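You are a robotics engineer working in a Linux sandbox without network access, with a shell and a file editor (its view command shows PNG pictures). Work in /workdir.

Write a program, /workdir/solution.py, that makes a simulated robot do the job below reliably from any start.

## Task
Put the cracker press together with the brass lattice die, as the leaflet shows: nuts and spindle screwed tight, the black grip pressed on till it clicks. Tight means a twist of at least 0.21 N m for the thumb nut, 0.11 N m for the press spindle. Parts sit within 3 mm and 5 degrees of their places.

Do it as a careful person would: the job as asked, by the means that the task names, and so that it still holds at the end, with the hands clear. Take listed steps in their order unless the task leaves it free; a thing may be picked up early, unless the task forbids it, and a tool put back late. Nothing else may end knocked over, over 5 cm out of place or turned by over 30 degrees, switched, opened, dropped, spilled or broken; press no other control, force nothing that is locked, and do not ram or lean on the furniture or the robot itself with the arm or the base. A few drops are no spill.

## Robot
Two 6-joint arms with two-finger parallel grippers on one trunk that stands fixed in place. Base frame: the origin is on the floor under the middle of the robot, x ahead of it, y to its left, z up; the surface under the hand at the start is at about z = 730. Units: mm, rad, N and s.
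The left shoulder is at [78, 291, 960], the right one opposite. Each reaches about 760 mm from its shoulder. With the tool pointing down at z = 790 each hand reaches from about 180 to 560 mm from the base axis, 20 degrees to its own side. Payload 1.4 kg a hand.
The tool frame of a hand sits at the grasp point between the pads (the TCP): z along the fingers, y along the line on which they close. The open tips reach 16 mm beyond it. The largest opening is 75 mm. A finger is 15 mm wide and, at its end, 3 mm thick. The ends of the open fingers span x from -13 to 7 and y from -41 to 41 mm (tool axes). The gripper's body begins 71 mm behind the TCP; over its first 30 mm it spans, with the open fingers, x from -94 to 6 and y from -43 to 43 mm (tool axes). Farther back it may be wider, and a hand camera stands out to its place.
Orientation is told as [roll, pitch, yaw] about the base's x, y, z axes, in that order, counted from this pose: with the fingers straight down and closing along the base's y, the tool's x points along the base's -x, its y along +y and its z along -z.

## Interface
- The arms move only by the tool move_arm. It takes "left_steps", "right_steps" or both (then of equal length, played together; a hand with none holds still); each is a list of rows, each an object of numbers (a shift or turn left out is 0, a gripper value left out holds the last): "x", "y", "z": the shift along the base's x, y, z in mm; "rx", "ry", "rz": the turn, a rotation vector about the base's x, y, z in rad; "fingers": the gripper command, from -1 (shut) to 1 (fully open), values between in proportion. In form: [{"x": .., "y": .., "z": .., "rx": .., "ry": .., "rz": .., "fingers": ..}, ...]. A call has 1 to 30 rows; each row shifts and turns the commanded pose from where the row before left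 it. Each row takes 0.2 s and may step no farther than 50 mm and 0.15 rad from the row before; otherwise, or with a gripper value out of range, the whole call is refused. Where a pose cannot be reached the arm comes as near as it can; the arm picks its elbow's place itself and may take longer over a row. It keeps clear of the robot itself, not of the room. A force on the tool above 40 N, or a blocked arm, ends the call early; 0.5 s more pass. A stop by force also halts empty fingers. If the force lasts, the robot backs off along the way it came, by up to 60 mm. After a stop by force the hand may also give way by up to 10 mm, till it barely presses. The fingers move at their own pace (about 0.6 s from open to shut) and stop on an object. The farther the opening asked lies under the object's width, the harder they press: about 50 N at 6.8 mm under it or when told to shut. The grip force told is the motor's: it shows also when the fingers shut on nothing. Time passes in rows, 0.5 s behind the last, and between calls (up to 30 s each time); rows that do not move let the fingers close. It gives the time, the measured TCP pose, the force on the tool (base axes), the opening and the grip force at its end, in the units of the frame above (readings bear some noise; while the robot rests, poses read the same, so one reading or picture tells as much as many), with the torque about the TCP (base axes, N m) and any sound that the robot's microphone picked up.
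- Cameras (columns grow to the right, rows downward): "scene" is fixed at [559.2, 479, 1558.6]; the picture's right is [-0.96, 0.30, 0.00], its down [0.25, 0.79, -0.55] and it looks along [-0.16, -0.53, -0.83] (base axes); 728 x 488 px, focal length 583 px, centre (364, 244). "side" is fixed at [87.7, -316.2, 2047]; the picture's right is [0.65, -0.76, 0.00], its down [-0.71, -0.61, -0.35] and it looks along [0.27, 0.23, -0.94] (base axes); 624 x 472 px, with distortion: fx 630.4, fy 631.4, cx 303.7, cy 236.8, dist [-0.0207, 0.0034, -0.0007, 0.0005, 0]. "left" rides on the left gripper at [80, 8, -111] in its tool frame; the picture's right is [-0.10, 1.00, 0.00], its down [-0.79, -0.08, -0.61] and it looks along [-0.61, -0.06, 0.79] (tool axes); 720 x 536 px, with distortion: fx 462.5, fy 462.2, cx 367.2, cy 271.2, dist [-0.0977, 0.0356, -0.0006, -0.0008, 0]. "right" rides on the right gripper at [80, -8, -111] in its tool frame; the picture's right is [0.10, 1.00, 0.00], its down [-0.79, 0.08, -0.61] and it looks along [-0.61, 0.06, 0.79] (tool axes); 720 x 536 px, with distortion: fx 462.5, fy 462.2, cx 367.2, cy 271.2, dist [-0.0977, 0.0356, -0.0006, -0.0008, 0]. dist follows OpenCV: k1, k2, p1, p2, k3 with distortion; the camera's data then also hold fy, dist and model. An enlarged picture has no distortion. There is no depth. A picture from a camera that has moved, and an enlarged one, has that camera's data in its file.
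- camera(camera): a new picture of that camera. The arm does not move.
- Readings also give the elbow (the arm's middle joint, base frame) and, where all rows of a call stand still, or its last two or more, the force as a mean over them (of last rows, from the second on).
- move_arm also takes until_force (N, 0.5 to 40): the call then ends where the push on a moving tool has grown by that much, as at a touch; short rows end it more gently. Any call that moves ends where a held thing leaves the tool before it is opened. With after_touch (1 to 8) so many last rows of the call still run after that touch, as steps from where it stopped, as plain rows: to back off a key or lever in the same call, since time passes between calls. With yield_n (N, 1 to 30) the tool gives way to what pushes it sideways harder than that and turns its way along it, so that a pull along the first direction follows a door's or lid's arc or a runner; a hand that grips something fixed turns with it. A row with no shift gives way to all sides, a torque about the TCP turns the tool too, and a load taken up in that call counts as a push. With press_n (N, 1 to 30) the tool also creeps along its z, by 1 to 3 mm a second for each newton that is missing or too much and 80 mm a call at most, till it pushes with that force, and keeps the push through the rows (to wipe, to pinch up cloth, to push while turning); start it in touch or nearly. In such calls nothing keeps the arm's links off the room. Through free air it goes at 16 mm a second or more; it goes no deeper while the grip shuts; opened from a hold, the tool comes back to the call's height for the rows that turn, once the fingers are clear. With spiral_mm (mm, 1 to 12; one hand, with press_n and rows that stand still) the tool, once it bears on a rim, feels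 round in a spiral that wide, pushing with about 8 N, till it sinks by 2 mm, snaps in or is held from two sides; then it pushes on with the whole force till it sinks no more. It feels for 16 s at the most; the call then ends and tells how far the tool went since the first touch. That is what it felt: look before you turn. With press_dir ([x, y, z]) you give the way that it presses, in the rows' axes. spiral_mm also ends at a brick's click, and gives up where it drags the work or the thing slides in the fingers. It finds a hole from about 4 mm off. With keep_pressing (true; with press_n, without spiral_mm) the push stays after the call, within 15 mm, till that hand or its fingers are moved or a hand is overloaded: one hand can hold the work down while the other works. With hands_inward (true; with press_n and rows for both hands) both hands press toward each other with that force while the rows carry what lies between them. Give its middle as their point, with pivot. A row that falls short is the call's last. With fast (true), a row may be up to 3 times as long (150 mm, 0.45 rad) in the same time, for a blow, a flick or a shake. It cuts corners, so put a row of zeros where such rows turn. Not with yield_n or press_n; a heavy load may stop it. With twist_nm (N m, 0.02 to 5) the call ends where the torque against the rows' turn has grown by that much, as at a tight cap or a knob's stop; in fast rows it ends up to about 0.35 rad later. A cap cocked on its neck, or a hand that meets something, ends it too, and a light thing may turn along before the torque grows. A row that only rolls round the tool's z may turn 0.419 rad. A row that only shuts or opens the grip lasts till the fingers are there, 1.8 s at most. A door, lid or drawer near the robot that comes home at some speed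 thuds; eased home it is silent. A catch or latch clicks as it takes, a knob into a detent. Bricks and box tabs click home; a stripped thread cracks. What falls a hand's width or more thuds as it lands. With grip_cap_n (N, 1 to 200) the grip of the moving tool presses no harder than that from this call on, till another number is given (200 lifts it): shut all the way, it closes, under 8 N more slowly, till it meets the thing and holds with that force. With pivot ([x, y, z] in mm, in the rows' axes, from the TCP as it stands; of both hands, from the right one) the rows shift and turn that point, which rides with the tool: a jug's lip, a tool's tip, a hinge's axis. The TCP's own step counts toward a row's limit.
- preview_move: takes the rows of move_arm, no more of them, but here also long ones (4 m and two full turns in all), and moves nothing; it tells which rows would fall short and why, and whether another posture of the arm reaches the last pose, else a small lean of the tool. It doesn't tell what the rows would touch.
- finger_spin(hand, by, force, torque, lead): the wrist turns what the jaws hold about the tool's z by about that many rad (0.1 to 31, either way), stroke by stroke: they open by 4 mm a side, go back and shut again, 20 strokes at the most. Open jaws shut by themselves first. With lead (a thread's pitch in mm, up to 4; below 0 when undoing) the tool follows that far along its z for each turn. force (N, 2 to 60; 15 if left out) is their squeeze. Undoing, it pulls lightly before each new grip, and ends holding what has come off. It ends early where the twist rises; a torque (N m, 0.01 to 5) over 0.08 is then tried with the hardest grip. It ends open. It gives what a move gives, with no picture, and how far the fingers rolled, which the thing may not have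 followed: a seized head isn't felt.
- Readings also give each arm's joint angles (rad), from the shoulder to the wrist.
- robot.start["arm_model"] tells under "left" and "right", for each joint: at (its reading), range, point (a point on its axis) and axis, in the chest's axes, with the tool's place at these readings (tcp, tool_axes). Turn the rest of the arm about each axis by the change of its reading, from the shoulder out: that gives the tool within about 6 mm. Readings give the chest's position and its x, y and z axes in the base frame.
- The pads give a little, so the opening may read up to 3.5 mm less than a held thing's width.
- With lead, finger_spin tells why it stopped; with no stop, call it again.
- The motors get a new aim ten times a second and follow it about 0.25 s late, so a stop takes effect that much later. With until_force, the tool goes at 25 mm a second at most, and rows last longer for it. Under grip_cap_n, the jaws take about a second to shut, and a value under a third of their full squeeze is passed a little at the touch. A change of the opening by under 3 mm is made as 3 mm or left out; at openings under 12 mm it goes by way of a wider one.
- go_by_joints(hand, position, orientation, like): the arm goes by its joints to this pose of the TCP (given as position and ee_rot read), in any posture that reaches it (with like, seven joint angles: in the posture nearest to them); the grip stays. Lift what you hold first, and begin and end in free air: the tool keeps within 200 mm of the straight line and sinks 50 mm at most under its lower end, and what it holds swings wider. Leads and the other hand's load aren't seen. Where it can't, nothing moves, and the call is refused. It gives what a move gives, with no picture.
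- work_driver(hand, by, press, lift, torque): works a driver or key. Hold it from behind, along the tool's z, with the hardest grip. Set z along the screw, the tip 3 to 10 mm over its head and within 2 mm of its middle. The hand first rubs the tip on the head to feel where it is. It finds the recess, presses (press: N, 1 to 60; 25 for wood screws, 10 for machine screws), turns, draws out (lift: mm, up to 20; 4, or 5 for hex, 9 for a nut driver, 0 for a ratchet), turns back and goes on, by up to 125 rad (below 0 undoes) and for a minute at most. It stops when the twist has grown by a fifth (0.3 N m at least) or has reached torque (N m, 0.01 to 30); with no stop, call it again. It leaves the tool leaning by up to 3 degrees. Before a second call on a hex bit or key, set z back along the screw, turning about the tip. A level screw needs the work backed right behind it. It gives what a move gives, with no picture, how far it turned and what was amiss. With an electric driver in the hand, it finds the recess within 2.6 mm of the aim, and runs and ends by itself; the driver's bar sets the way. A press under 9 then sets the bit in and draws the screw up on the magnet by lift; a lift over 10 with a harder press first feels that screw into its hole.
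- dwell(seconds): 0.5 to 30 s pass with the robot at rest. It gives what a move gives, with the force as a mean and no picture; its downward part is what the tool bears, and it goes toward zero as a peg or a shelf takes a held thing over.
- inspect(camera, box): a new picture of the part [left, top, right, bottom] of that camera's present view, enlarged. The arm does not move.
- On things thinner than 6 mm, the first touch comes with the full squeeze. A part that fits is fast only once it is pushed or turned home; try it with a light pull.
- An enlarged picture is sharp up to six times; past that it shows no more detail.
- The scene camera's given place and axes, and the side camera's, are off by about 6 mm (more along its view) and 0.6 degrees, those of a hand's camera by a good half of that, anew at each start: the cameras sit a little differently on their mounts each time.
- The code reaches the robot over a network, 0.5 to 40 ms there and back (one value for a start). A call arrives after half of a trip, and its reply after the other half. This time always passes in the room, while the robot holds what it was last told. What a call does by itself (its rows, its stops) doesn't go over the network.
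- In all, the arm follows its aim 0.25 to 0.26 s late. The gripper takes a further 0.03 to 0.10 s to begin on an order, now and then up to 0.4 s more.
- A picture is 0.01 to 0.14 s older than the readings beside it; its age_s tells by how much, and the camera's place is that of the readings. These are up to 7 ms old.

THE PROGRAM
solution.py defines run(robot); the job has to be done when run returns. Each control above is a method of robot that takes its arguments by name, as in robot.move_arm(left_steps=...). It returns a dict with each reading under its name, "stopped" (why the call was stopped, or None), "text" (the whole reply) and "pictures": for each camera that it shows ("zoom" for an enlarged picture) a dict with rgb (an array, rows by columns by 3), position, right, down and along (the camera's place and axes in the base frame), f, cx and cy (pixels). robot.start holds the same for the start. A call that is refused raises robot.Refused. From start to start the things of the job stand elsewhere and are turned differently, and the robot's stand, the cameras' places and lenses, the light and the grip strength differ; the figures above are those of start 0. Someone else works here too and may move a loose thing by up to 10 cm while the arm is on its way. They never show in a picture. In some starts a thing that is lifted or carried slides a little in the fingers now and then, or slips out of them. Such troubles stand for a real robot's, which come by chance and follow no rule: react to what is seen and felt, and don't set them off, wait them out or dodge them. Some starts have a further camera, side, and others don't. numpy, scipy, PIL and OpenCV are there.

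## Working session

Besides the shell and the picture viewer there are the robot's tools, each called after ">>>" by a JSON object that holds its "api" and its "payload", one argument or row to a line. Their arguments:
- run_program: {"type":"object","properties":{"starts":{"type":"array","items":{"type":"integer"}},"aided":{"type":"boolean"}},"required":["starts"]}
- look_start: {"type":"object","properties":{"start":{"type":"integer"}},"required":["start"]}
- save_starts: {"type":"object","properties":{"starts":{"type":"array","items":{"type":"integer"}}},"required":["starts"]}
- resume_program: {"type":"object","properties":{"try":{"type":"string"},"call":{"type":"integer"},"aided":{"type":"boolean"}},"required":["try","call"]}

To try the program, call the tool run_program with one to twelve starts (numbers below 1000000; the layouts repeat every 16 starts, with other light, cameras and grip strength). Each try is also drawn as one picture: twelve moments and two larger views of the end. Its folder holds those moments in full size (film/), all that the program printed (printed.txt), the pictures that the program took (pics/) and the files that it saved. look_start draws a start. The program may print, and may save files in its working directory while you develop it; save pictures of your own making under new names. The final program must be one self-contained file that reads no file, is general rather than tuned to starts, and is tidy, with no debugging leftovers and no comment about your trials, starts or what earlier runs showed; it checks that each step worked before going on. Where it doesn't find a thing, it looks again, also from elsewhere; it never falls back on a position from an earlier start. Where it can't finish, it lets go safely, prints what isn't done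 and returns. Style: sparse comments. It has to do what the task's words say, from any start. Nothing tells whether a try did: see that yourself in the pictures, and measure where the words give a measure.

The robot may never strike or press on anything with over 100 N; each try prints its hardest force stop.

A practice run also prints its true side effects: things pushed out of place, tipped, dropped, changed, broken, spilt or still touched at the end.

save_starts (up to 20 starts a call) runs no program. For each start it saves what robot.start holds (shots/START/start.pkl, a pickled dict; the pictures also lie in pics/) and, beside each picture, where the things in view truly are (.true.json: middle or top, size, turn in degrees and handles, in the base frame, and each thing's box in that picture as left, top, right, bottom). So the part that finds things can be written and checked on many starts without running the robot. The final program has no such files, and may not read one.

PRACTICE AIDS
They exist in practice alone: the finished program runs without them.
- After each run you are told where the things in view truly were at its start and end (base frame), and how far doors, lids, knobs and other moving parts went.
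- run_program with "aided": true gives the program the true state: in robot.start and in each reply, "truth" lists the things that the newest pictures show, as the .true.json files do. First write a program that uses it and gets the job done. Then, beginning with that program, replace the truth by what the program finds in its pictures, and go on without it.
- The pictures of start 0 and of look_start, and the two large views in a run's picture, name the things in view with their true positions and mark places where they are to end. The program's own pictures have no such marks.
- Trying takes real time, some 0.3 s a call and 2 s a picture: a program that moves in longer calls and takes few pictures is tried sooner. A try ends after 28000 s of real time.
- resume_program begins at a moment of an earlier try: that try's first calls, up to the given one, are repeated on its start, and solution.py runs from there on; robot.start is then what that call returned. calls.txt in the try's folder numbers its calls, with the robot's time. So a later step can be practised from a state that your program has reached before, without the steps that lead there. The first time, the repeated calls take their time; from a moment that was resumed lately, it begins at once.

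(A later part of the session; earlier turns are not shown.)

```bash
cd /workdir && cat src/c_arm.py
```

```text
# ---------------------------------------------------------------- arms

LIMITS = np.array([[-2.5, 2.5], [-1.45, 1.98], [0.48, 2.95], [-1.48, 1.48], [0.2, 2.94], [-1.98, 1.98]])
UPPER, FORE, BEND, WRIST, TOOL = 264.0, hypot(60, 245), atan2(60, 245), 74.0, np.array([44.0, 0.0, 166.3])

# What the readings miss: joint offsets, joint play, sag per mm of lever, base shift, camera mount.
OFFSET, PLAY, SAG, BASE, MOUNT = slice(0, 6), slice(6, 12), slice(12, 18), slice(18, 21), slice(21, 27)
SAG_MEAN = rad([0, 0.0007, 0.001, 0.006, 0.003, 0])
PLAY_SIZE = rad([0.14, 0.1, 0.1, 0.2, 0.22, 0.2])
STIFFNESS = 1000 * np.array([80.0, 80, 80, 10, 10, 10])
STICK = 0.004
ERROR_SIZE = np.r_[rad([1.5, 1.2, 1.2, 2, 2, 2]), PLAY_SIZE, 0.7 * SAG_MEAN + 1e-7, 11, 11, 3, [0.5] * 3, [0.008] * 3]
FLOOR = spread(0.1, 0.1, 0.1, 0.001, 0.001, 0.001)


class Trouble(Exception):
    """A step did not work."""


class NoWay(Trouble):
    """A move was given up for want of room."""


class Stopped(Trouble):
    """The robot ended a move early."""


class Chain:
    """Closed-form kinematics: a yaw joint, three pitch joints and a two-joint wrist."""

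    def __init__(self, side, chest):
        self.s = s = -1 if side == "left" else 1
        self.base = np.array(chest) + (60, -300 * s, 0)
        self.rest = np.array([[1.0, 0, 0], [0, 0, s], [0, -s, 0]])

    def fk(self, q):
        a, b, c = q[1], q[1] + q[2] - BEND, q[1] + q[2] + q[3]
        yaw = turn([0, 0, self.s * q[0]])
        wrist = [20 + UPPER * sin(a) + FORE * sin(b) + WRIST * sin(c), 0, UPPER * cos(a) + FORE * cos(b) + WRIST * cos(c)]
        R = yaw @ turn([0, c, 0]) @ turn([self.s * q[4], 0, 0]) @ turn([0, q[5], 0]) @ self.rest
        return pose(R, self.base + yaw @ wrist + R @ TOOL)

    def ik(self, T):
        x, y, z = T[:3, 3] - T[:3, :3] @ TOOL - self.base
        yaw = atan2(y, x)
        M = turn([0, 0, -yaw]) @ T[:3, :3] @ self.rest.T
        c = atan2(self.s * M[0, 1], self.s * M[2, 1])
        r, z = hypot(x, y) - 20 - WRIST * sin(c), z - WRIST * cos(c)
        elbow = acos(np.clip((r * r + z * z - UPPER ** 2 - FORE ** 2) / (2 * UPPER * FORE), -1, 1))
        a = atan2(r, z) - atan2(FORE * sin(elbow), UPPER + FORE * cos(elbow))
        return np.array([self.s * yaw, a, elbow + BEND, wrap(c - a - elbow - BEND), acos(np.clip(M[1, 1], -1, 1)),
                         atan2(self.s * M[1, 0], -self.s * M[1, 2])])

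    def jacobian(self, q):
        """For the point between the pads."""
        T = self.fk(q)
        out = np.zeros((6, 6))
        for i, d in enumerate(1e-5 * np.eye(6)):
            step = (self.fk(q + d) - T) / 1e-5
            W = step[:3, :3] @ T[:3, :3].T
            out[:, i] = *apply(step, PAD), W[2, 1], W[0, 2], W[1, 0]
        return out

    def links(self, q):
        """Points along the forearm and wrist."""
        a, b, c = q[1], q[1] + q[2] - BEND, q[1] + q[2] + q[3]
        elbow, fore, wrist = (n * np.array([sin(t), 0, cos(t)]) for n, t in ((UPPER, a), (FORE, b), (WRIST, c)))
        points = [elbow + t * fore for t in np.linspace(0, 1, 9)] + [elbow + fore + t * wrist for t in (0.5, 1)]
        return self.base + (np.array(points) + (20, 0, 0)) @ turn([0, 0, self.s * q[0]]).T

    def levers(self, q):
        """How far the hand's weight hangs out from each joint."""
        a, b, c = q[1], q[1] + q[2] - BEND, q[1] + q[2] + q[3]
        hand = (WRIST + 36 * sin(q[4])) * sin(c)
        return np.array([0, UPPER * sin(a) + FORE * sin(b) + hand, FORE * sin(b) + hand, hand, -36 * cos(q[4]) * cos(c), 0])


def slack(q):
    return min((q - LIMITS[:, 0]).min(), (LIMITS[:, 1] - q).min())


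def eased(length):
    n = max(1, int(np.ceil(1.5 * length)))
    t = np.arange(1, n + 1) / n
    return t * t * (3 - 2 * t)


class Arm:
    """Moves and sees in the true frame of the stand, learning what its readings miss."""

    load, free_level = None, 0.0

    def __init__(self, cell, side):
        self.cell, self.side = cell, side
        self.chain = Chain(side, cell.now["chest position"])
        self.forget()
        self.mount, self.cmd = np.eye(4), self.read
        self.goal, self.trim, self.push = self.q, np.zeros(6), np.zeros(6)

    def forget(self):
        self.x, self.P = np.zeros(len(ERROR_SIZE)), spread(*ERROR_SIZE)
        self.x[SAG] = SAG_MEAN

    def reading(self, name):
        return np.array(self.cell.now[f"{self.side}_{name}"])

    @property
    def read(self):
        return pose(Rotation.from_euler("xyz", self.reading("ee_rot")).as_matrix() @ DOWN, self.reading("position"))

    @property
    def q(self):
        return self.chain.ik(self.read)

    @property
    def gap(self):
        return float(self.reading("finger_gap"))

    @property
    def tool(self):
        return self.tool_at(self.q)

    def tool_at(self, q, x=None):
        x = self.x if x is None else x
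        return shift(*x[BASE]) @ self.chain.fk(q + x[OFFSET] + x[PLAY] + x[SAG] * self.chain.levers(q))

    def joints_for(self, T):
        q = self.chain.ik(shift(*-self.x[BASE]) @ T) - self.x[OFFSET] - self.x[PLAY]
        return q - self.x[SAG] * self.chain.levers(q)

    def joints_near(self, T):
        """Joint angles within their range: where a pose is out of reach, the pads keep their place and the tool leans."""
        q, weight = self.joints_for(T), np.array([1, 1, 1, 50, 50, 50])
        if slack(q) < 0:
            for _ in range(8):
                q = np.clip(q, *LIMITS.T)
                free = (q > LIMITS[:, 0]) & (q < LIMITS[:, 1])
                miss = weight * diff(T @ shift(*PAD), self.tool_at(q) @ shift(*PAD))
                step = np.linalg.lstsq(weight[:, None] * self.chain.jacobian(q)[:, free], miss, rcond=None)[0]
                q[free] += step * min(1, 0.2 / (norm(step) + 1e-9))
        return np.clip(q, *LIMITS.T)

    def relaxed(self, T, most):
        """The tool pose, with its closing line tipped by up to most where the arm falls short of it."""
        axis = np.cross(T[:3, 1], UP)
        axis *= np.sign(T[:3, 1] @ (T[:3, 3] - self.chain.base))
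        for angle in np.arange(0, most + 0.005, 0.01):
            tipped = nudge(T @ shift(*PAD), np.r_[0, 0, 0, angle * axis]) @ shift(*-PAD)
            if slack(self.joints_for(tipped)) > 0.04:
                break
        return tipped

    # ------------------------------------------------------------ seeing

    def find_fingers(self, picture):
        """Learn how the camera sits on the hand from where the fingers show."""
        view = View(picture)
        view.T = inv(self.read) @ view.T
        dark = view.showing(cv2.GaussianBlur(view.rgb.max(2), (0, 0), 1.5) < 75)
        shape, cov, found = finger_edges(self.gap), spread(8, 8, 8, 0.006, 0.006, 0.006), []
        for depth in (-8, 0, 8):
            T = fit([dark], shape, shift(*depth * view.T[:3, 2]), cov, (20, 14, 10, 6, 4), mean=np.eye(4))[0]
            found.append(fit([view], shape, T, cov, mean=np.eye(4)))
        T, score, _ = max(found, key=lambda f: f[1])
        self.mount = inv(T)
        return score

    def eye_at(self, view, x):
        return self.tool_at(view.q, x) @ nudge(np.eye(4), x[MOUNT]) @ self.mount @ view.on_hand

    def refresh(self, view):
        view.T, view.tool = self.eye_at(view, self.x), self.tool_at(view.q)
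        other = self.cell.other(self)
        view.covers = [(hand_shape(view.gap), view.tool), (hand_shape(round(other.gap)), other.tool)]
        return view

    def view_of(self, picture):
        view = View(picture)
        view.q, view.on_hand, view.gap = self.q, inv(self.read) @ view.T, round(self.gap)
        return self.refresh(view)

    def look(self, box=None):
        if box is None:
            return self.view_of(self.cell.call("camera", camera=self.side)["pictures"][self.side])
        return self.view_of(self.cell.call("inspect", camera=self.side, box=box)["pictures"]["zoom"])

    def slope(self, model, x):
        """A pose that depends on the errors x, and its derivative."""
        here = model(x)
        return here, np.array([diff(model(x + d), here) for d in 0.01 * np.diag(ERROR_SIZE)]).T / (0.01 * ERROR_SIZE)

    def doubt(self, model, P=None):
        J = self.slope(model, self.x)[1]
        return J @ (self.P if P is None else P) @ J.T + FLOOR

    def seeming(self, view, T):
        return lambda x: view.T @ inv(self.eye_at(view, x)) @ T

    def carrying(self, x):
        return self.tool_at(self.q, x) @ self.load.T

    def learn(self, model, view, shape, others=(), least=0.5):
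        """Correct the errors by where the view shows a shape whose pose there is model(errors)."""
        T = model(self.x)
        seen, score, left = locate(view, shape, T, self.doubt(model), others)
        if 0 < score < 0.65:
            loose = self.P.copy()
            loose[PLAY, PLAY] += spread(*3 * PLAY_SIZE)
            again = locate(view, shape, T, self.doubt(model, loose), others)
            if again[1] > max(least, score + 0.08):
                (seen, score, left), self.P = again, loose
        if score > least:
            x = self.x
            for _ in range(2):
                expected, J = self.slope(model, x)
                gain = self.P @ J.T @ inv(J @ self.P @ J.T + FLOOR)
                x = self.x + gain @ (diff(seen, expected) + J @ (x - self.x))
            self.x, self.P = x, self.P - gain @ J @ self.P + gain @ left @ gain.T
        return score

    def anchor(self, view, shape, T, others=(), least=0.5):
        score = self.learn(self.seeming(view, T), view, shape, others, least)
        self.refresh(view)
        return score

    def age(self, moved):
        """Play is taken up anew as the joints move or their load changes."""
        keep = np.ones(len(self.x))
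        keep[PLAY] = 0.9 * np.exp(-abs(moved) / 0.1)
        self.x = self.x * keep
        self.P = self.P * np.outer(keep, keep) + np.diag((1 - keep ** 2) * ERROR_SIZE ** 2)

    # ------------------------------------------------------------ moving

    def run(self, rows, **options):
        before = self.q
        for i in range(0, len(rows), 30):
            reply = self.cell.call("move_arm", **{f"{self.side}_steps": rows[i:i + 30]}, **options)
            short = any("out of reach" in key for key in reply) or self.reading("joint angles")[3] < BEND
            if reply["stopped"] or short:
                self.cmd, self.goal, self.trim, self.push = self.read, self.q, np.zeros(6), np.zeros(6)
                break
        self.age(self.q - before)
        if norm(diff(self.read, self.cmd)[:3]) > 9 and "press_n" not in options:  # DEV
            P("      LAG", self.cell.robot.n, dd(self.read, self.cmd)[:3], self.reading("wrist_force"), self.q)  # DEV
        if reply["stopped"]:
            raise Stopped(reply["stopped"])
        if short:
            P("SHORT", [v for k, v in reply.items() if "out of reach" in k])  # DEV
            self.resync()
            raise NoWay(f"the {self.side} arm fell short")

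    def resync(self):
        """Command the pose that is read, when the robot has shifted the commanded one by itself."""
        self.cmd, self.goal, self.trim, self.push = self.read, self.q, np.zeros(6), np.zeros(6)
        self.cell.call("go_by_joints", hand=self.side, position=self.reading("position").tolist(),
                       orientation=self.reading("ee_rot").tolist(), like=np.insert(self.q, 2, 0).tolist())

    def follow(self, qs, push=None, **options):
        """Run through joint angles while the wrench that the hand exerts (N, N mm) goes over to push."""
        push = self.push if push is None else np.r_[push, np.zeros(6 - len(push))]
        weight = np.r_[self.load.kind.weight * UP if self.load else np.zeros(3), 0, 0, 0]
        rows = []
        for i, q in enumerate(qs):
            self.trim = np.clip(self.trim + q - self.goal, np.minimum(self.trim, -STICK), np.maximum(self.trim, STICK))
            wrench = weight + push + (self.push - push) * (1 - (i + 1) / len(qs))
            lead = self.trim + self.chain.jacobian(q).T @ wrench / STIFFNESS
            T = self.chain.fk(np.clip(q + lead, *(LIMITS + (-0.05, 0.05)).T))
            d = diff(T, self.cmd)
            n = int(max(norm(d[:3]) / 49, norm(d[3:]) / 0.148)) + 1
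            rows += [dict(zip(("x", "y", "z", "rx", "ry", "rz"), map(float, d / n)))] * n
            self.cmd, self.goal = T, q
        self.age(self.chain.jacobian(q).T @ (push - self.push) / 5000)
        self.push = push
        return self.run(rows, **options)

    def trace(self, poses, push=None, **options):
        return self.follow([self.joints_near(T) for T in poses], push, **options)

    def glide(self, legs):
        qs, a = [], self.goal
        for b, pace in legs:
            path = [self.chain.fk(a + t * (b - a)) for t in np.linspace(0, 1, 5)]
            d = np.array([diff(v, u) for u, v in zip(path, path[1:])])
            length = max(norm(d[:, :3], axis=1).sum(), 320 * norm(d[:, 3:], axis=1).sum()) / pace
            qs += [a + t * (b - a) for t in eased(length)] + [b]
            a = b
        return self.follow(qs, ())

    def reach(self, T, push=(), pace=12.0, rows=1, **options):
        """Go straight to a pose."""
        start = self.tool_at(self.goal)
        d = diff(T, start)
        steps = eased(max(norm(d[:3]) / pace, 300 * norm(d[3:]) / pace, rows / 1.5))
        return self.trace([nudge(start, t * d) for t in steps], push, **options)

    def withdraw(self):
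        """Rise to the level from which the hand last went down."""
        rise = self.free_level - self.tool[2, 3]
        if rise > 3:
            self.reach(shift(z=rise) @ self.tool, pace=8)

    def fingers(self, gap, **options):
        with suppress(NoWay):
            self.run([{"fingers": float(np.clip(gap / 37.5 - 1, -1, 1))}], **options)

    def settle(self, goal, within=0.5, point=PAD, tries=6):
        """Creep up on a pose against the joints' friction."""
        for _ in range(tries):
            error = diff(goal @ shift(*point), self.tool @ shift(*point))
            if norm(error[:3]) < within and norm(error[3:]) < within / 60:
                return True
            q = self.joints_near(goal)
            J = np.diag([1, 1, 1, 200, 200, 200]) @ self.chain.jacobian(q)
            damped = np.linalg.solve(J.T @ J + 45 ** 2 * np.eye(6), J.T @ J)
            miss, lead = damped @ (q - self.q), damped @ (self.goal + self.trim - self.q)
            way = np.sign(miss) * (abs(miss) > within / np.array([700, 700, 500, 330, 250, 120]))
            trim = self.goal + self.trim - q + 0.8 * miss * abs(way) + way * np.clip(0.002 - way * lead, 0, 0.006)
            self.goal, self.trim = q, trim * 0.03 / max(*abs(trim), 0.03)
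            self.follow([q])
        return False
```

```bash
cd /workdir && cat src/f_hand.py
```

```text
# ---------------------------------------------------------------- handling


def unspun(T, like):
    """The pose T without its spin about its own axis, counted from another pose."""
    return pose(between(like[:3, 2], T[:3, 2]) @ like[:3, :3], T[:3, 3])


def alike(kind, T, like):
    """Of the poses in which a part looks as it does at T, the one nearest to another pose."""
    if kind.sides:
        return min(T @ spins(kind.sides), key=lambda S: norm(diff(S, like)[3:]))
    return unspun(T, like)


class Handler(Finder):
    """Takes parts and sets them down."""

    def snap(self, name, view, items):  # DEV
        import dbg  # DEV
        dbg.snap(f"v{self.robot.n:04d}_{name}", view, items)  # DEV

    def holds(self, arm):
        return arm.load is not None and abs(arm.gap + 1 - arm.load.kind.width) < 5

    def grasp(self, arm, thing, tool):
        kind = thing.kind
        self.approach(arm, shift(z=kind.hover) @ tool, kind.width + 12)
        level = abs(thing.T[2, 2]) > 0.99 or abs(thing.T[2, 2]) < 0.1 and kind.lies
        slop = spread(3, 3, 0.1, 0.001, 0.001, 0.05) if level else spread(3, 3, 2, 0.06, 0.06, 0.08)
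        for near in (False, True):
            view = arm.look()
            cov = spread(1.5, 1.5, 0.8, 0.008, 0.008, 0.02) if near else arm.doubt(arm.seeming(view, thing.T)) + slop
            T, score, _ = locate(view, kind.shape, thing.T, cov, self.around(thing.T, thing))
            P("  seen", kind.name, round(score, 2), dd(T, thing.T))  # DEV
            self.snap("seen", view, [(kind.shape, T)])  # DEV
            if score > (0.45 if near else 0.3):
                tool, thing.T = alike(kind, T, thing.T) @ inv(thing.T) @ tool, T
            elif not near:
                self.lose(thing)
            if not near:
                arm.reach(tool)
            arm.settle(tool, 1.0, tries=4)
            P("  at", dd(arm.tool, tool))  # DEV
        arm.fingers(0, grip_cap_n=kind.squeeze)
        pad = thing.T @ shift(z=kind.pad)
        off = diff(inv(arm.tool) @ pad, inv(tool) @ pad)
        arm.load = Thing(kind, nudge(inv(tool) @ pad, off * (1, 0, 1, 0, 1, 0)) @ shift(z=-kind.pad))
        P("  gap", kind.name, arm.gap, arm.reading("gripper_force"))  # DEV
        if not self.holds(arm):
            arm.load = None
            arm.fingers(kind.width + 12)
            raise Trouble(f"the fingers missed the {kind.name}")
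        (self.loose if thing in self.loose else self.fixed).remove(thing)

    def take(self, arm, thing, tool):
        self.grasp(arm, thing, tool)
        self.lift(arm)
        self.check_load(arm)

    def lift(self, arm):
        """Go straight up, far enough to bring the load off the stand if it is there."""
        kind, T = arm.load.kind, arm.carrying(arm.x)
        rise = kind.hover + 5
        if norm(T[:2, 3] - self.stand[:2, 3]) < 70:
            rise = max(5, BOARD + kind.seat + kind.entry + 20 - T[2, 3])
        arm.reach(shift(z=rise) @ arm.tool)

    def check_load(self, arm):
        """See how the part sits in the fingers, and where the stand is. Gives how clearly the stand showed."""
        load, kind = arm.load, arm.load.kind
        if not self.holds(arm):
            raise Trouble(f"the {kind.name} has left the fingers")
        view = arm.look()
        expected = view.tool @ load.T
        hiding = self.around(expected)
        T, score, _ = locate(view, kind.shape, expected, spread(1.2, 1.2, 1.2, 0.015, 0.015, 0.015), hiding)
        first = score  # DEV
        if score < 0.6:
            wider = locate(view, kind.shape, expected, self.slide_doubt(view.tool, expected), hiding)
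            if wider[1] > score + 0.1:
                T, score, _ = wider
        was = load.T  # DEV
        if score > 0.35:
            load.T = inv(view.tool) @ (T if kind.sides or kind is GRIP else unspun(T, expected))
        seen = 0
        if norm(T[:2, 3] - self.stand[:2, 3]) < 90:
            seen = self.watch(arm) if kind is YOKE else self.anchor(arm, view, (kind.shape, T))
        P("  load", kind.name, round(first, 2), round(score, 2), round(seen, 2), dd(load.T, was), arm.gap)  # DEV
        self.snap("load", view, [(kind.shape, arm.tool @ load.T)] + self.around(self.stand))  # DEV
        return seen

    @staticmethod
    def slide_doubt(tool, T):
        """Covariance of a held part's pose if it may have slid or swung between the pads."""
        x, y, z = tool[:3, :3].T
        modes = np.array([[*4 * x, 0, 0, 0], [*4 * z, 0, 0, 0], 0.12 * np.r_[np.cross(y, T[:3, 3] - apply(tool, PAD)), y]])
        return modes.T @ modes + spread(0.5, 0.5, 0.5, 0.01, 0.01, 0.01)

    def watch(self, arm):
        """Let the other hand's camera tell where this hand's load is."""
        other = self.other(arm)
        if norm(other.q - PARK) < 0.2:
            return 0
        view = other.look()
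        self.anchor(other, view, (arm.load.kind.shape, arm.carrying(arm.x)))
        return arm.learn(arm.carrying, view, arm.load.kind.shape, self.around(self.stand))

    def insert(self, arm, seat, last):
        kind = arm.load.kind
        goal = alike(kind, seat, last @ arm.load.T)

        def at(z, x=0.0, y=0.0, yaw=0.0):
            return arm.relaxed(shift(x, y, z) @ goal @ spin(yaw) @ inv(arm.load.T), kind.play)

        def height():
            self.check_load(arm)
            P("    err", dd(arm.carrying(arm.x), goal), arm.reading("wrist_force"))  # DEV
            return arm.carrying(arm.x)[2, 3] - seat[2, 3]

        def circle(z, radius, turns=4):
            t = np.arange(1, 7.5 * turns + 1) / (7.5 * turns)
            r, a = radius * np.minimum(t / 0.88, (1 - t) / 0.12), 2 * pi * turns * t
            yaw = 0.003 * r * np.sin(1.6 * a) * (kind is YOKE)
            arm.trace([at(z, *p) for p in zip(r * np.cos(a), r * np.sin(a), yaw)])

        def check_way():
            if min(slack(arm.joints_for(at(z))) for z in (kind.drop, kind.entry + 20)) < 0 \
                    or self.room(arm, at(kind.drop), arm.gap, alone=True) < -1.5:
                raise Trouble(f"the {kind.name} sits badly in the fingers")

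        check_way()
        self.travel(arm, arm.joints_near(at(kind.entry + 20)))
        if kind is YOKE:
            self.face(self.other(arm), apply(self.stand, 175 * UP), 0, rad(70), 240)
        if self.check_load(arm) < 0.35:
            raise Trouble("the stand is not where it was")
        for attempt in range(4):
            check_way()
            arm.reach(at(kind.entry + 5), pace=6)
            arm.settle(at(kind.entry + 5), 1.0, tries=4)
            arm.reach(at(max(kind.entry - 6, 0)), -1.0 * UP, rows=5)
            if height() < kind.entry - 3:
                break
            circle(max(kind.entry - 6, 0), 7 + attempt)
            if height() < kind.entry - 3:
                break
            arm.reach(at(kind.entry + 14))
            self.check_load(arm)
        else:
            raise Trouble(f"the {kind.name} would not go in")
        arm.reach(at(kind.drop), -1.5 * UP * (not kind.drop), pace=6, rows=3)
        for attempt in range(4):
            if height() < kind.drop + 3:
                return
            circle(kind.drop, 7 + attempt)
        raise Trouble(f"the {kind.name} would not go home")

    def release(self, arm):
        load, arm.load = arm.load, None
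        thing = Thing(load.kind.plain, arm.tool @ load.T)
        arm.trim = np.zeros(6)
        arm.follow([arm.q] * 2, ())
        arm.fingers(load.kind.width + 4)
        arm.reach(shift(z=load.kind.hover + load.kind.drop) @ arm.tool, pace=8)
        return thing

    def free_spots(self, kind, near):
        """Rest poses on the board, the roomy and near ones first."""
        spots = []
        for x, y in itertools.product(range(-150, 100, 25), range(-250, 251, 25)):
            p = self.centre + (x, y, 0)
            room = min(t.clearance(np.array([p + z * UP for z in (5, 25, 65)]).T, 120) for t in self.things)
            if room > kind.size / 2 + 12:
                spots.append((0.15 * norm((p - near)[:2]) - min(room - kind.size / 2, 50), p))
        spots.sort(key=lambda s: s[0])
        apart = []
        for _, p in spots:
            if all(norm(p - q) > 70 for q in apart):
                apart.append(p)
        return [shift(*p) @ T for p in apart for T in rests(kind.plain)[::2]]

    def set_down(self, arm, tool):
        self.travel(arm, arm.joints_near(shift(z=30) @ tool))
        T = tool @ arm.load.T
        self.check_load(arm)
        arm.reach(T @ inv(arm.load.T), -1.5 * UP, pace=5)
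        self.loose.append(self.release(arm))

    def put_back(self, arm):
        """Lay the load on a free spot of the board."""
        kind = arm.load.kind
        for T in self.free_spots(kind, arm.tool[:3, 3]):
            tool = self.easiest(arm, self.options(arm, spun(kind, T, inv(arm.load.T)), 35), 35, kind.width + 4, [])[1]
            if tool is not None:
                return self.set_down(arm, tool)
        raise NoWay(f"no place to lay the {kind.name} down")

    def foresee(self, thing, seat, coming):
        """What it will cost to bring a part to its seat once some others are on the stand."""
        now, self.fixed = self.fixed, [*self.fixed, *coming]
        cost, self.fixed = self.plan(thing, seat)[0], now
        return cost

    def shunt(self, thing, seat, coming=()):
        """Lay a part anew so that it can be brought to its seat in one grasp; False if there is no way."""
        plain, best = thing.kind, (np.inf,)
        kinds = [plain] + [plain.held_at(*end) for end in plain.ends]
        self.loose.remove(thing)
        for i, T in enumerate(self.free_spots(plain, thing.middle)):
            if i > 80 or i > 20 and best[0] < 25:
                break
            onward = self.foresee(Thing(plain, T), seat, coming)
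            for kind in kinds if onward < best[0] - 2 else ():
                cost, *way = self.plan(Thing(kind, thing.T), T)
                best = min(best, (cost + onward, kind, T, *way), key=lambda b: b[0])
        self.loose.append(thing)
        if best[0] == np.inf:
            return False
        _, thing.kind, T, arm, first, last = best
        P("shunt", best[0], thing.kind.pad, self.where(Thing(plain, T)))  # DEV
        self.take(arm, thing, first)
        self.set_down(arm, alike(plain, T, last @ arm.load.T) @ inv(arm.load.T))
        return True

    def seated(self, kind, seat, near=None):
        """Whether a part is seen in its place. One that is seen askew there counts as loose."""
        def views():
            if near:
                yield near, near.look()
            for swing, arm in itertools.product((0, 35), self.arms):
                yield from ((arm, view) for view in self.tour(arm, [(due.middle, swing, 15, 240, due)]))

        due, askew = Thing(kind, shift(z=kind.drop * bool(kind.pitch)) @ seat), []
        doubt = spread(1, 1, 2, 0.03, 0.03, 0.02 + 0.3 * (kind is GRIP))
        for arm, view in views():
            self.anchor(arm, view, (kind.shape, due.T))
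            T, score, _ = locate(view, kind.shape, due.T, doubt, self.around(seat))
            P("  seated", kind.name, round(score, 2), dd(T, due.T))  # DEV
            self.snap("seated", view, [(kind.shape, T)] + self.around(self.stand))  # DEV
            off = T[:3, 3] - due.T[:3, 3]
            if score > 0.45 and norm(off[:2]) < 2.8 and abs(off[2]) < 2.8 + bool(kind.pitch) and lean(T) < rad(5):
                self.fixed.append(due)
                return True
            T, score, _ = locate(view, kind.shape, shift(z=4) @ due.T, doubt + spread(4, 4, 4, 0.1, 0.1, 0), self.around(seat))
            if score > 0.55 and apply(T, kind.middle)[2] > due.middle[2]:
                askew.append(Thing(kind, T, score))
        if len(askew) > 1:
            self.loose.append(max(askew, key=lambda t: t.merit))
        return False
```

```bash
cd /workdir && cat src/d_cell.py
```

```text
# ---------------------------------------------------------------- the work place

TABLE, BOARD = 730.0, 742.0
BOARD_EDGES = np.array([[-190, -305], [360, 305]])
HAND = Kind("hand", hand_shape(75) + [slab(90, 35, -260, -95, x=-10)])
LIMB = Kind("limb", [disc(40, -40, 40)])
TRUNK = Thing(Kind("trunk", [disc(140, 740, 1140)]), np.eye(4))
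CAMERA = np.array([80.0, 0.0, -110.0])
PARK = np.array([-0.45, -0.1, 1.75, 1.2, pi / 2, 0.0])


class Cell:
    """The robot, what stands around it, and ways between."""

    def __init__(self, robot):
        self.robot, self.now = robot, dict(robot.start)
        self.arms = [Arm(self, side) for side in ("left", "right")]
        self.stand, self.centre, self.fixed, self.loose, self.heard = None, np.zeros(3), [], [], []

    @property
    def things(self):
        return self.fixed + self.loose

    def call(self, name, **arguments):
        try:
            reply = getattr(self.robot, name)(**arguments)
        except self.robot.Refused as refusal:
            raise Trouble(f"the robot refused: {refusal}") from refusal
        self.now.update(reply)
        self.heard += [str(reply["heard"])] if reply.get("heard") else []
        return reply

    def other(self, arm):
        return self.arms[arm is self.arms[0]]

    def around(self, T, *skip):
        """What may hide a thing at T."""
        return [(t.kind.shape, t.T) for t in self.things
                if t not in skip and t.kind is not LEAFLET and norm(t.T[:2, 3] - T[:2, 3]) < 220]

    @staticmethod
    def body(arm):
        return [Thing(HAND, arm.tool)] + [Thing(LIMB, shift(*p)) for p in arm.chain.links(arm.q)[::2]]

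    def room(self, arm, tool, gap, load=None, skip=(), enough=25.0, alone=False):
        """The least distance between the arm, with its load, and anything else."""
        P = hand_cloud(round(gap))
        if load:
            P = np.vstack([P, apply(load.T, load.kind.cloud)])
        grace = np.maximum(0, 12 + 0.25 * np.minimum(P[:, 2], 0))
        P, links = tool[:3, :3] @ P.T + tool[:3, 3:], arm.chain.links(arm.chain.ik(tool)).T
        least = min(enough, (P[2] + grace).min() - BOARD)
        low = P[:2, P[2] < BOARD].T - self.centre[:2]
        least = np.max([BOARD_EDGES[0] - low, low - BOARD_EDGES[1]], axis=(0, 2), initial=-1e3).min(initial=least)
        for t in [TRUNK, *self.things, *([] if alone else self.body(self.other(arm)))]:
            if t not in skip:
                margin = 35 * (t.kind in (HAND, LIMB))
                least = min(least, t.clearance(P, max(least, 0) + margin) - margin)
                if t.kind.height > 100 or margin:
                    least = min(least, t.clearance(links, max(least, 0) + margin + 42) - margin - 42)
        return least

    def travel(self, arm, goal):
        """Go to the joint angles by the shortest clear way that is found."""
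        def room(q):
            return self.room(arm, arm.tool_at(q), arm.gap, arm.load, enough=40)

        def raised(q):
            T, out = arm.tool_at(q), [q]
            outward = np.r_[T[:2, 3] - arm.chain.base[:2], 0]
            outward /= norm(outward)
            behind = np.cross(UP, T[:3, 1])
            behind *= np.sign(behind @ outward) / (norm(behind) + 1e-9)
            steps = [up * UP - back * behind for up, back in ((40, 0), (90, 0), (150, 0), (220, 0), (290, 0), (25, 80),
                                                              (70, 60), (70, 130), (220, 120))]
            aside = np.sign(T[1, 3] - self.stand[1, 3]) if self.stand is not None else 0
            for step in steps + [(0, 50 * aside, 20), (0, 70 * aside, 80)]:
                for lift in (0, 0.25, 0.5, 0.8):
                    via = arm.joints_for(nudge(T, np.r_[step, lift * np.cross(outward, UP)]))
                    if slack(via) > 0:
                        out.append(via)
                        break
            return out

        ends = [(arm.tool_at(q)[:3, 3], 0.6 * room(q)) for q in (arm.goal, goal)]
        if ends[1][1] <= 0:
            raise NoWay(f"no room for the {arm.side} hand")

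        def length(a, b):
            return norm((a - b) * (450, 450, 350, 240, 170, 90))

        def tightest(a, b):
            """The least room on a leg, or 0 where that is too little."""
            t, least, total = 0.0, 40.0, length(a, b) + 1e-6
            while t < 1:
                q = a + t * (b - a)
                here, away = room(q), [norm(arm.tool_at(q)[:3, 3] - p) for p, _ in ends]
                excused = ends[0][1] < 0.5 and away[0] < 8
                if here < min(18, *(max(r, 0.5) + 0.08 * max(d - 40, 0) for d, (_, r) in zip(away, ends))) and not excused:
                    return 0
                t, least = t + max(0.6 * here, 3) / total, min(least, max(here, 1))
            return least

        first, last = raised(arm.goal), raised(goal)
        nodes = first + last + [PARK * (0, 1, 1, 1, 1, 1), PARK]
        n, end = len(first), len(first) + len(last)
        ways = [[0, i, *via, j, n] for i in range(n) for j in range(n, end) for via in ([], [end], [end + 1])]
        ways = [list(dict.fromkeys(w)) for w in ways]
        ways.sort(key=lambda w: sum(length(nodes[i], nodes[j]) + 25 for i, j in zip(w, w[1:])))
        known = {}
        for way in ways:
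            legs = list(zip(way, way[1:]))
            if all(known.get(leg, 1) for leg in legs):
                for i, j in legs:
                    known[i, j] = known.get((i, j)) or tightest(nodes[i], nodes[j])
                    if not known[i, j]:
                        break
                else:
                    arm.free_level = 0
                    arm.glide([(nodes[j], np.clip(2.2 * known[i, j], 14, 45)) for i, j in legs])
                    arm.free_level = arm.tool[2, 3]
                    return
        raise NoWay(f"no clear way for the {arm.side} arm")

    def approach(self, arm, tool, gap):
        """Go to a pose and have the empty fingers so far open there."""
        self.park(self.other(arm))
        early = self.room(arm, arm.tool, gap) > 8
        if early:
            arm.fingers(gap)
        self.travel(arm, arm.joints_near(tool))
        if not early:
            arm.fingers(gap)

    def sight(self, thing, eye):
        """The share of a thing that no other hides from the eye."""
        X = apply(thing.T, thing.kind.core)
        return 1 - np.any([hidden(shape, T, X, eye, -1) for shape, T in self.around(thing.T, thing)] + [X[:, 2] < 0], axis=0).mean()

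    def face(self, arm, target, heading, tilt, distance, thing=None):
        """Turn the hand's camera on the target, from as near the wanted side as there is room and sight for."""
        places = []
        for dh, dt, dd in itertools.product(rad([0, 15, -15, 30, -30, 50, -50, 75, -75]), rad([0, 10, -10, 20, -20, 35]), (0, 30, -30, 70)):
            tool = facing(target, heading + dh, tilt + dt, distance + dd)
            if slack(arm.joints_for(tool)) > 0.02 and apply(tool, hand_cloud(75)[::4])[:, 2].min() > BOARD + 94:
                covered = 1 - self.sight(thing, apply(tool, CAMERA)) if thing else 0
                close = 1 - min(self.fixed[0].clearance(apply(tool, CAMERA)[:, None], 100), 100) / 100
                places.append((dh ** 2 + dt ** 2 + (dd / 150) ** 2 + 4 * covered + 4 * close ** 2, tool))
        roomy = (tool for _, tool in sorted(places, key=lambda p: p[0]) if self.room(arm, tool, arm.gap, arm.load) > 20)
        for tool in itertools.islice(roomy, 0, 12, 3):
            with suppress(NoWay):
                return self.travel(arm, arm.joints_for(tool))
        raise NoWay(f"the {arm.side} hand finds no place to look from")

    def park(self, arm):
        if norm(arm.q - PARK) > 0.2:
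            try:
                self.travel(arm, PARK)
            except NoWay:
                self.travel(self.other(arm), PARK)
                self.travel(arm, PARK)

    # ------------------------------------------------------------ choosing grasps

    def strain(self, arm, tool, rise, play):
        """How awkward it is to work between this pose and one higher by rise; inf when out of reach."""
        cost = 0
        for z in (-3, rise):
            T = arm.relaxed(shift(z=z) @ tool, play) if play else shift(z=z) @ tool
            q = arm.joints_for(T)
            if slack(q) < 0.02:
                return np.inf
            cost += (10 + 3000 * play) * T[2, 1] ** 2 + 0.1 / (slack(q) + 0.05) + 3 * max(0.75 - q[2], 0)
            cost += 0.25 * q[5] ** 2 + 0.5 * (q[4] - pi / 2) ** 2
        return cost

    def options(self, arm, tools, rise, play=0):
        rated = ((self.strain(arm, T, rise, play), T) for T in tools)
        return sorted((r for r in rated if r[0] < np.inf), key=lambda r: r[0])

    def easiest(self, arm, options, rise, gap, skip, bound=np.inf):
        """The best of some rated tool poses once the room around them is counted too."""
        best = bound, None
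        for cost, tool in options:
            if cost >= best[0]:
                break
            worst = cost
            for z in np.linspace(0, rise, 4):
                room = self.room(arm, shift(z=z) @ tool, gap, skip=skip, enough=12, alone=True)
                worst = max(worst, cost + 12 / (room + 1) - 12 / 13 if room > 0 else np.inf)
                if worst >= best[0]:
                    break
            else:
                best = worst, tool
        return best

    def plan(self, thing, seat):
        """The easiest way to take a thing and set it at the seat in one grasp: cost, arm, and both tool poses."""
        kind, ways, on_stand = thing.kind, [], seat[2, 3] > BOARD + 50
        seat, rise = (shift(z=kind.drop) @ seat, kind.entry + 20 - kind.drop) if on_stand else (seat, 35)
        for arm, tilt in itertools.product(self.arms, rad(np.arange(-130, 131, 5))):
            take = self.options(arm, grasps(kind, tilt, thing.T), kind.hover)
            put = take and self.options(arm, grasps(kind, tilt, seat), rise, kind.play * on_stand)
            if put:
                ways.append((min(2 * (tilt - kind.tilt) ** 2, 3), arm, take, put))
        best = np.inf, None, None, None
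        for base, arm, take, put in sorted(ways, key=lambda w: w[0] + w[2][0][0] + w[3][0][0]):
            a, first = self.easiest(arm, take, kind.hover, kind.width + 10, [thing], best[0] - base - put[0][0])
            if first is not None:
                b, last = self.easiest(arm, put, rise, kind.width + 3, [thing], best[0] - base - a)
                if last is not None:
                    best = base + a + b, arm, first, last
        return best


def grasps(kind, tilt, T):
    """Tool poses that hold a part at T with the tool tilted so far from its axis."""
    return spun(kind, T, shift(z=kind.pad) @ pose(aim(0, tilt)) @ shift(z=-kind.depth))


def spun(kind, T, hold):
    """Tool poses with one hold on a part at T, all round it, whose fingers close level and point no higher than level."""
    tools = T @ spins(kind.sides or 48) @ hold
    lowest = tools[:, 2, 3] + 80 * tools[:, 2, 0] - 111 * tools[:, 2, 2]
    return tools[(abs(tools[:, 2, 1]) < 0.28) & (tools[:, 2, 2] < 0.3) & (lowest > TABLE)]


@lru_cache(maxsize=None)
def spins(n):
    return np.array([spin(a) for a in np.arange(n) * 2 * pi / n])


def facing(target, heading, tilt, distance):
    """The tool pose whose camera has the target clear of the fingers."""
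    R = aim(heading, tilt)
    return pose(R, target - R @ (CAMERA + distance * np.array([-0.37, 0, 0.93])))
```

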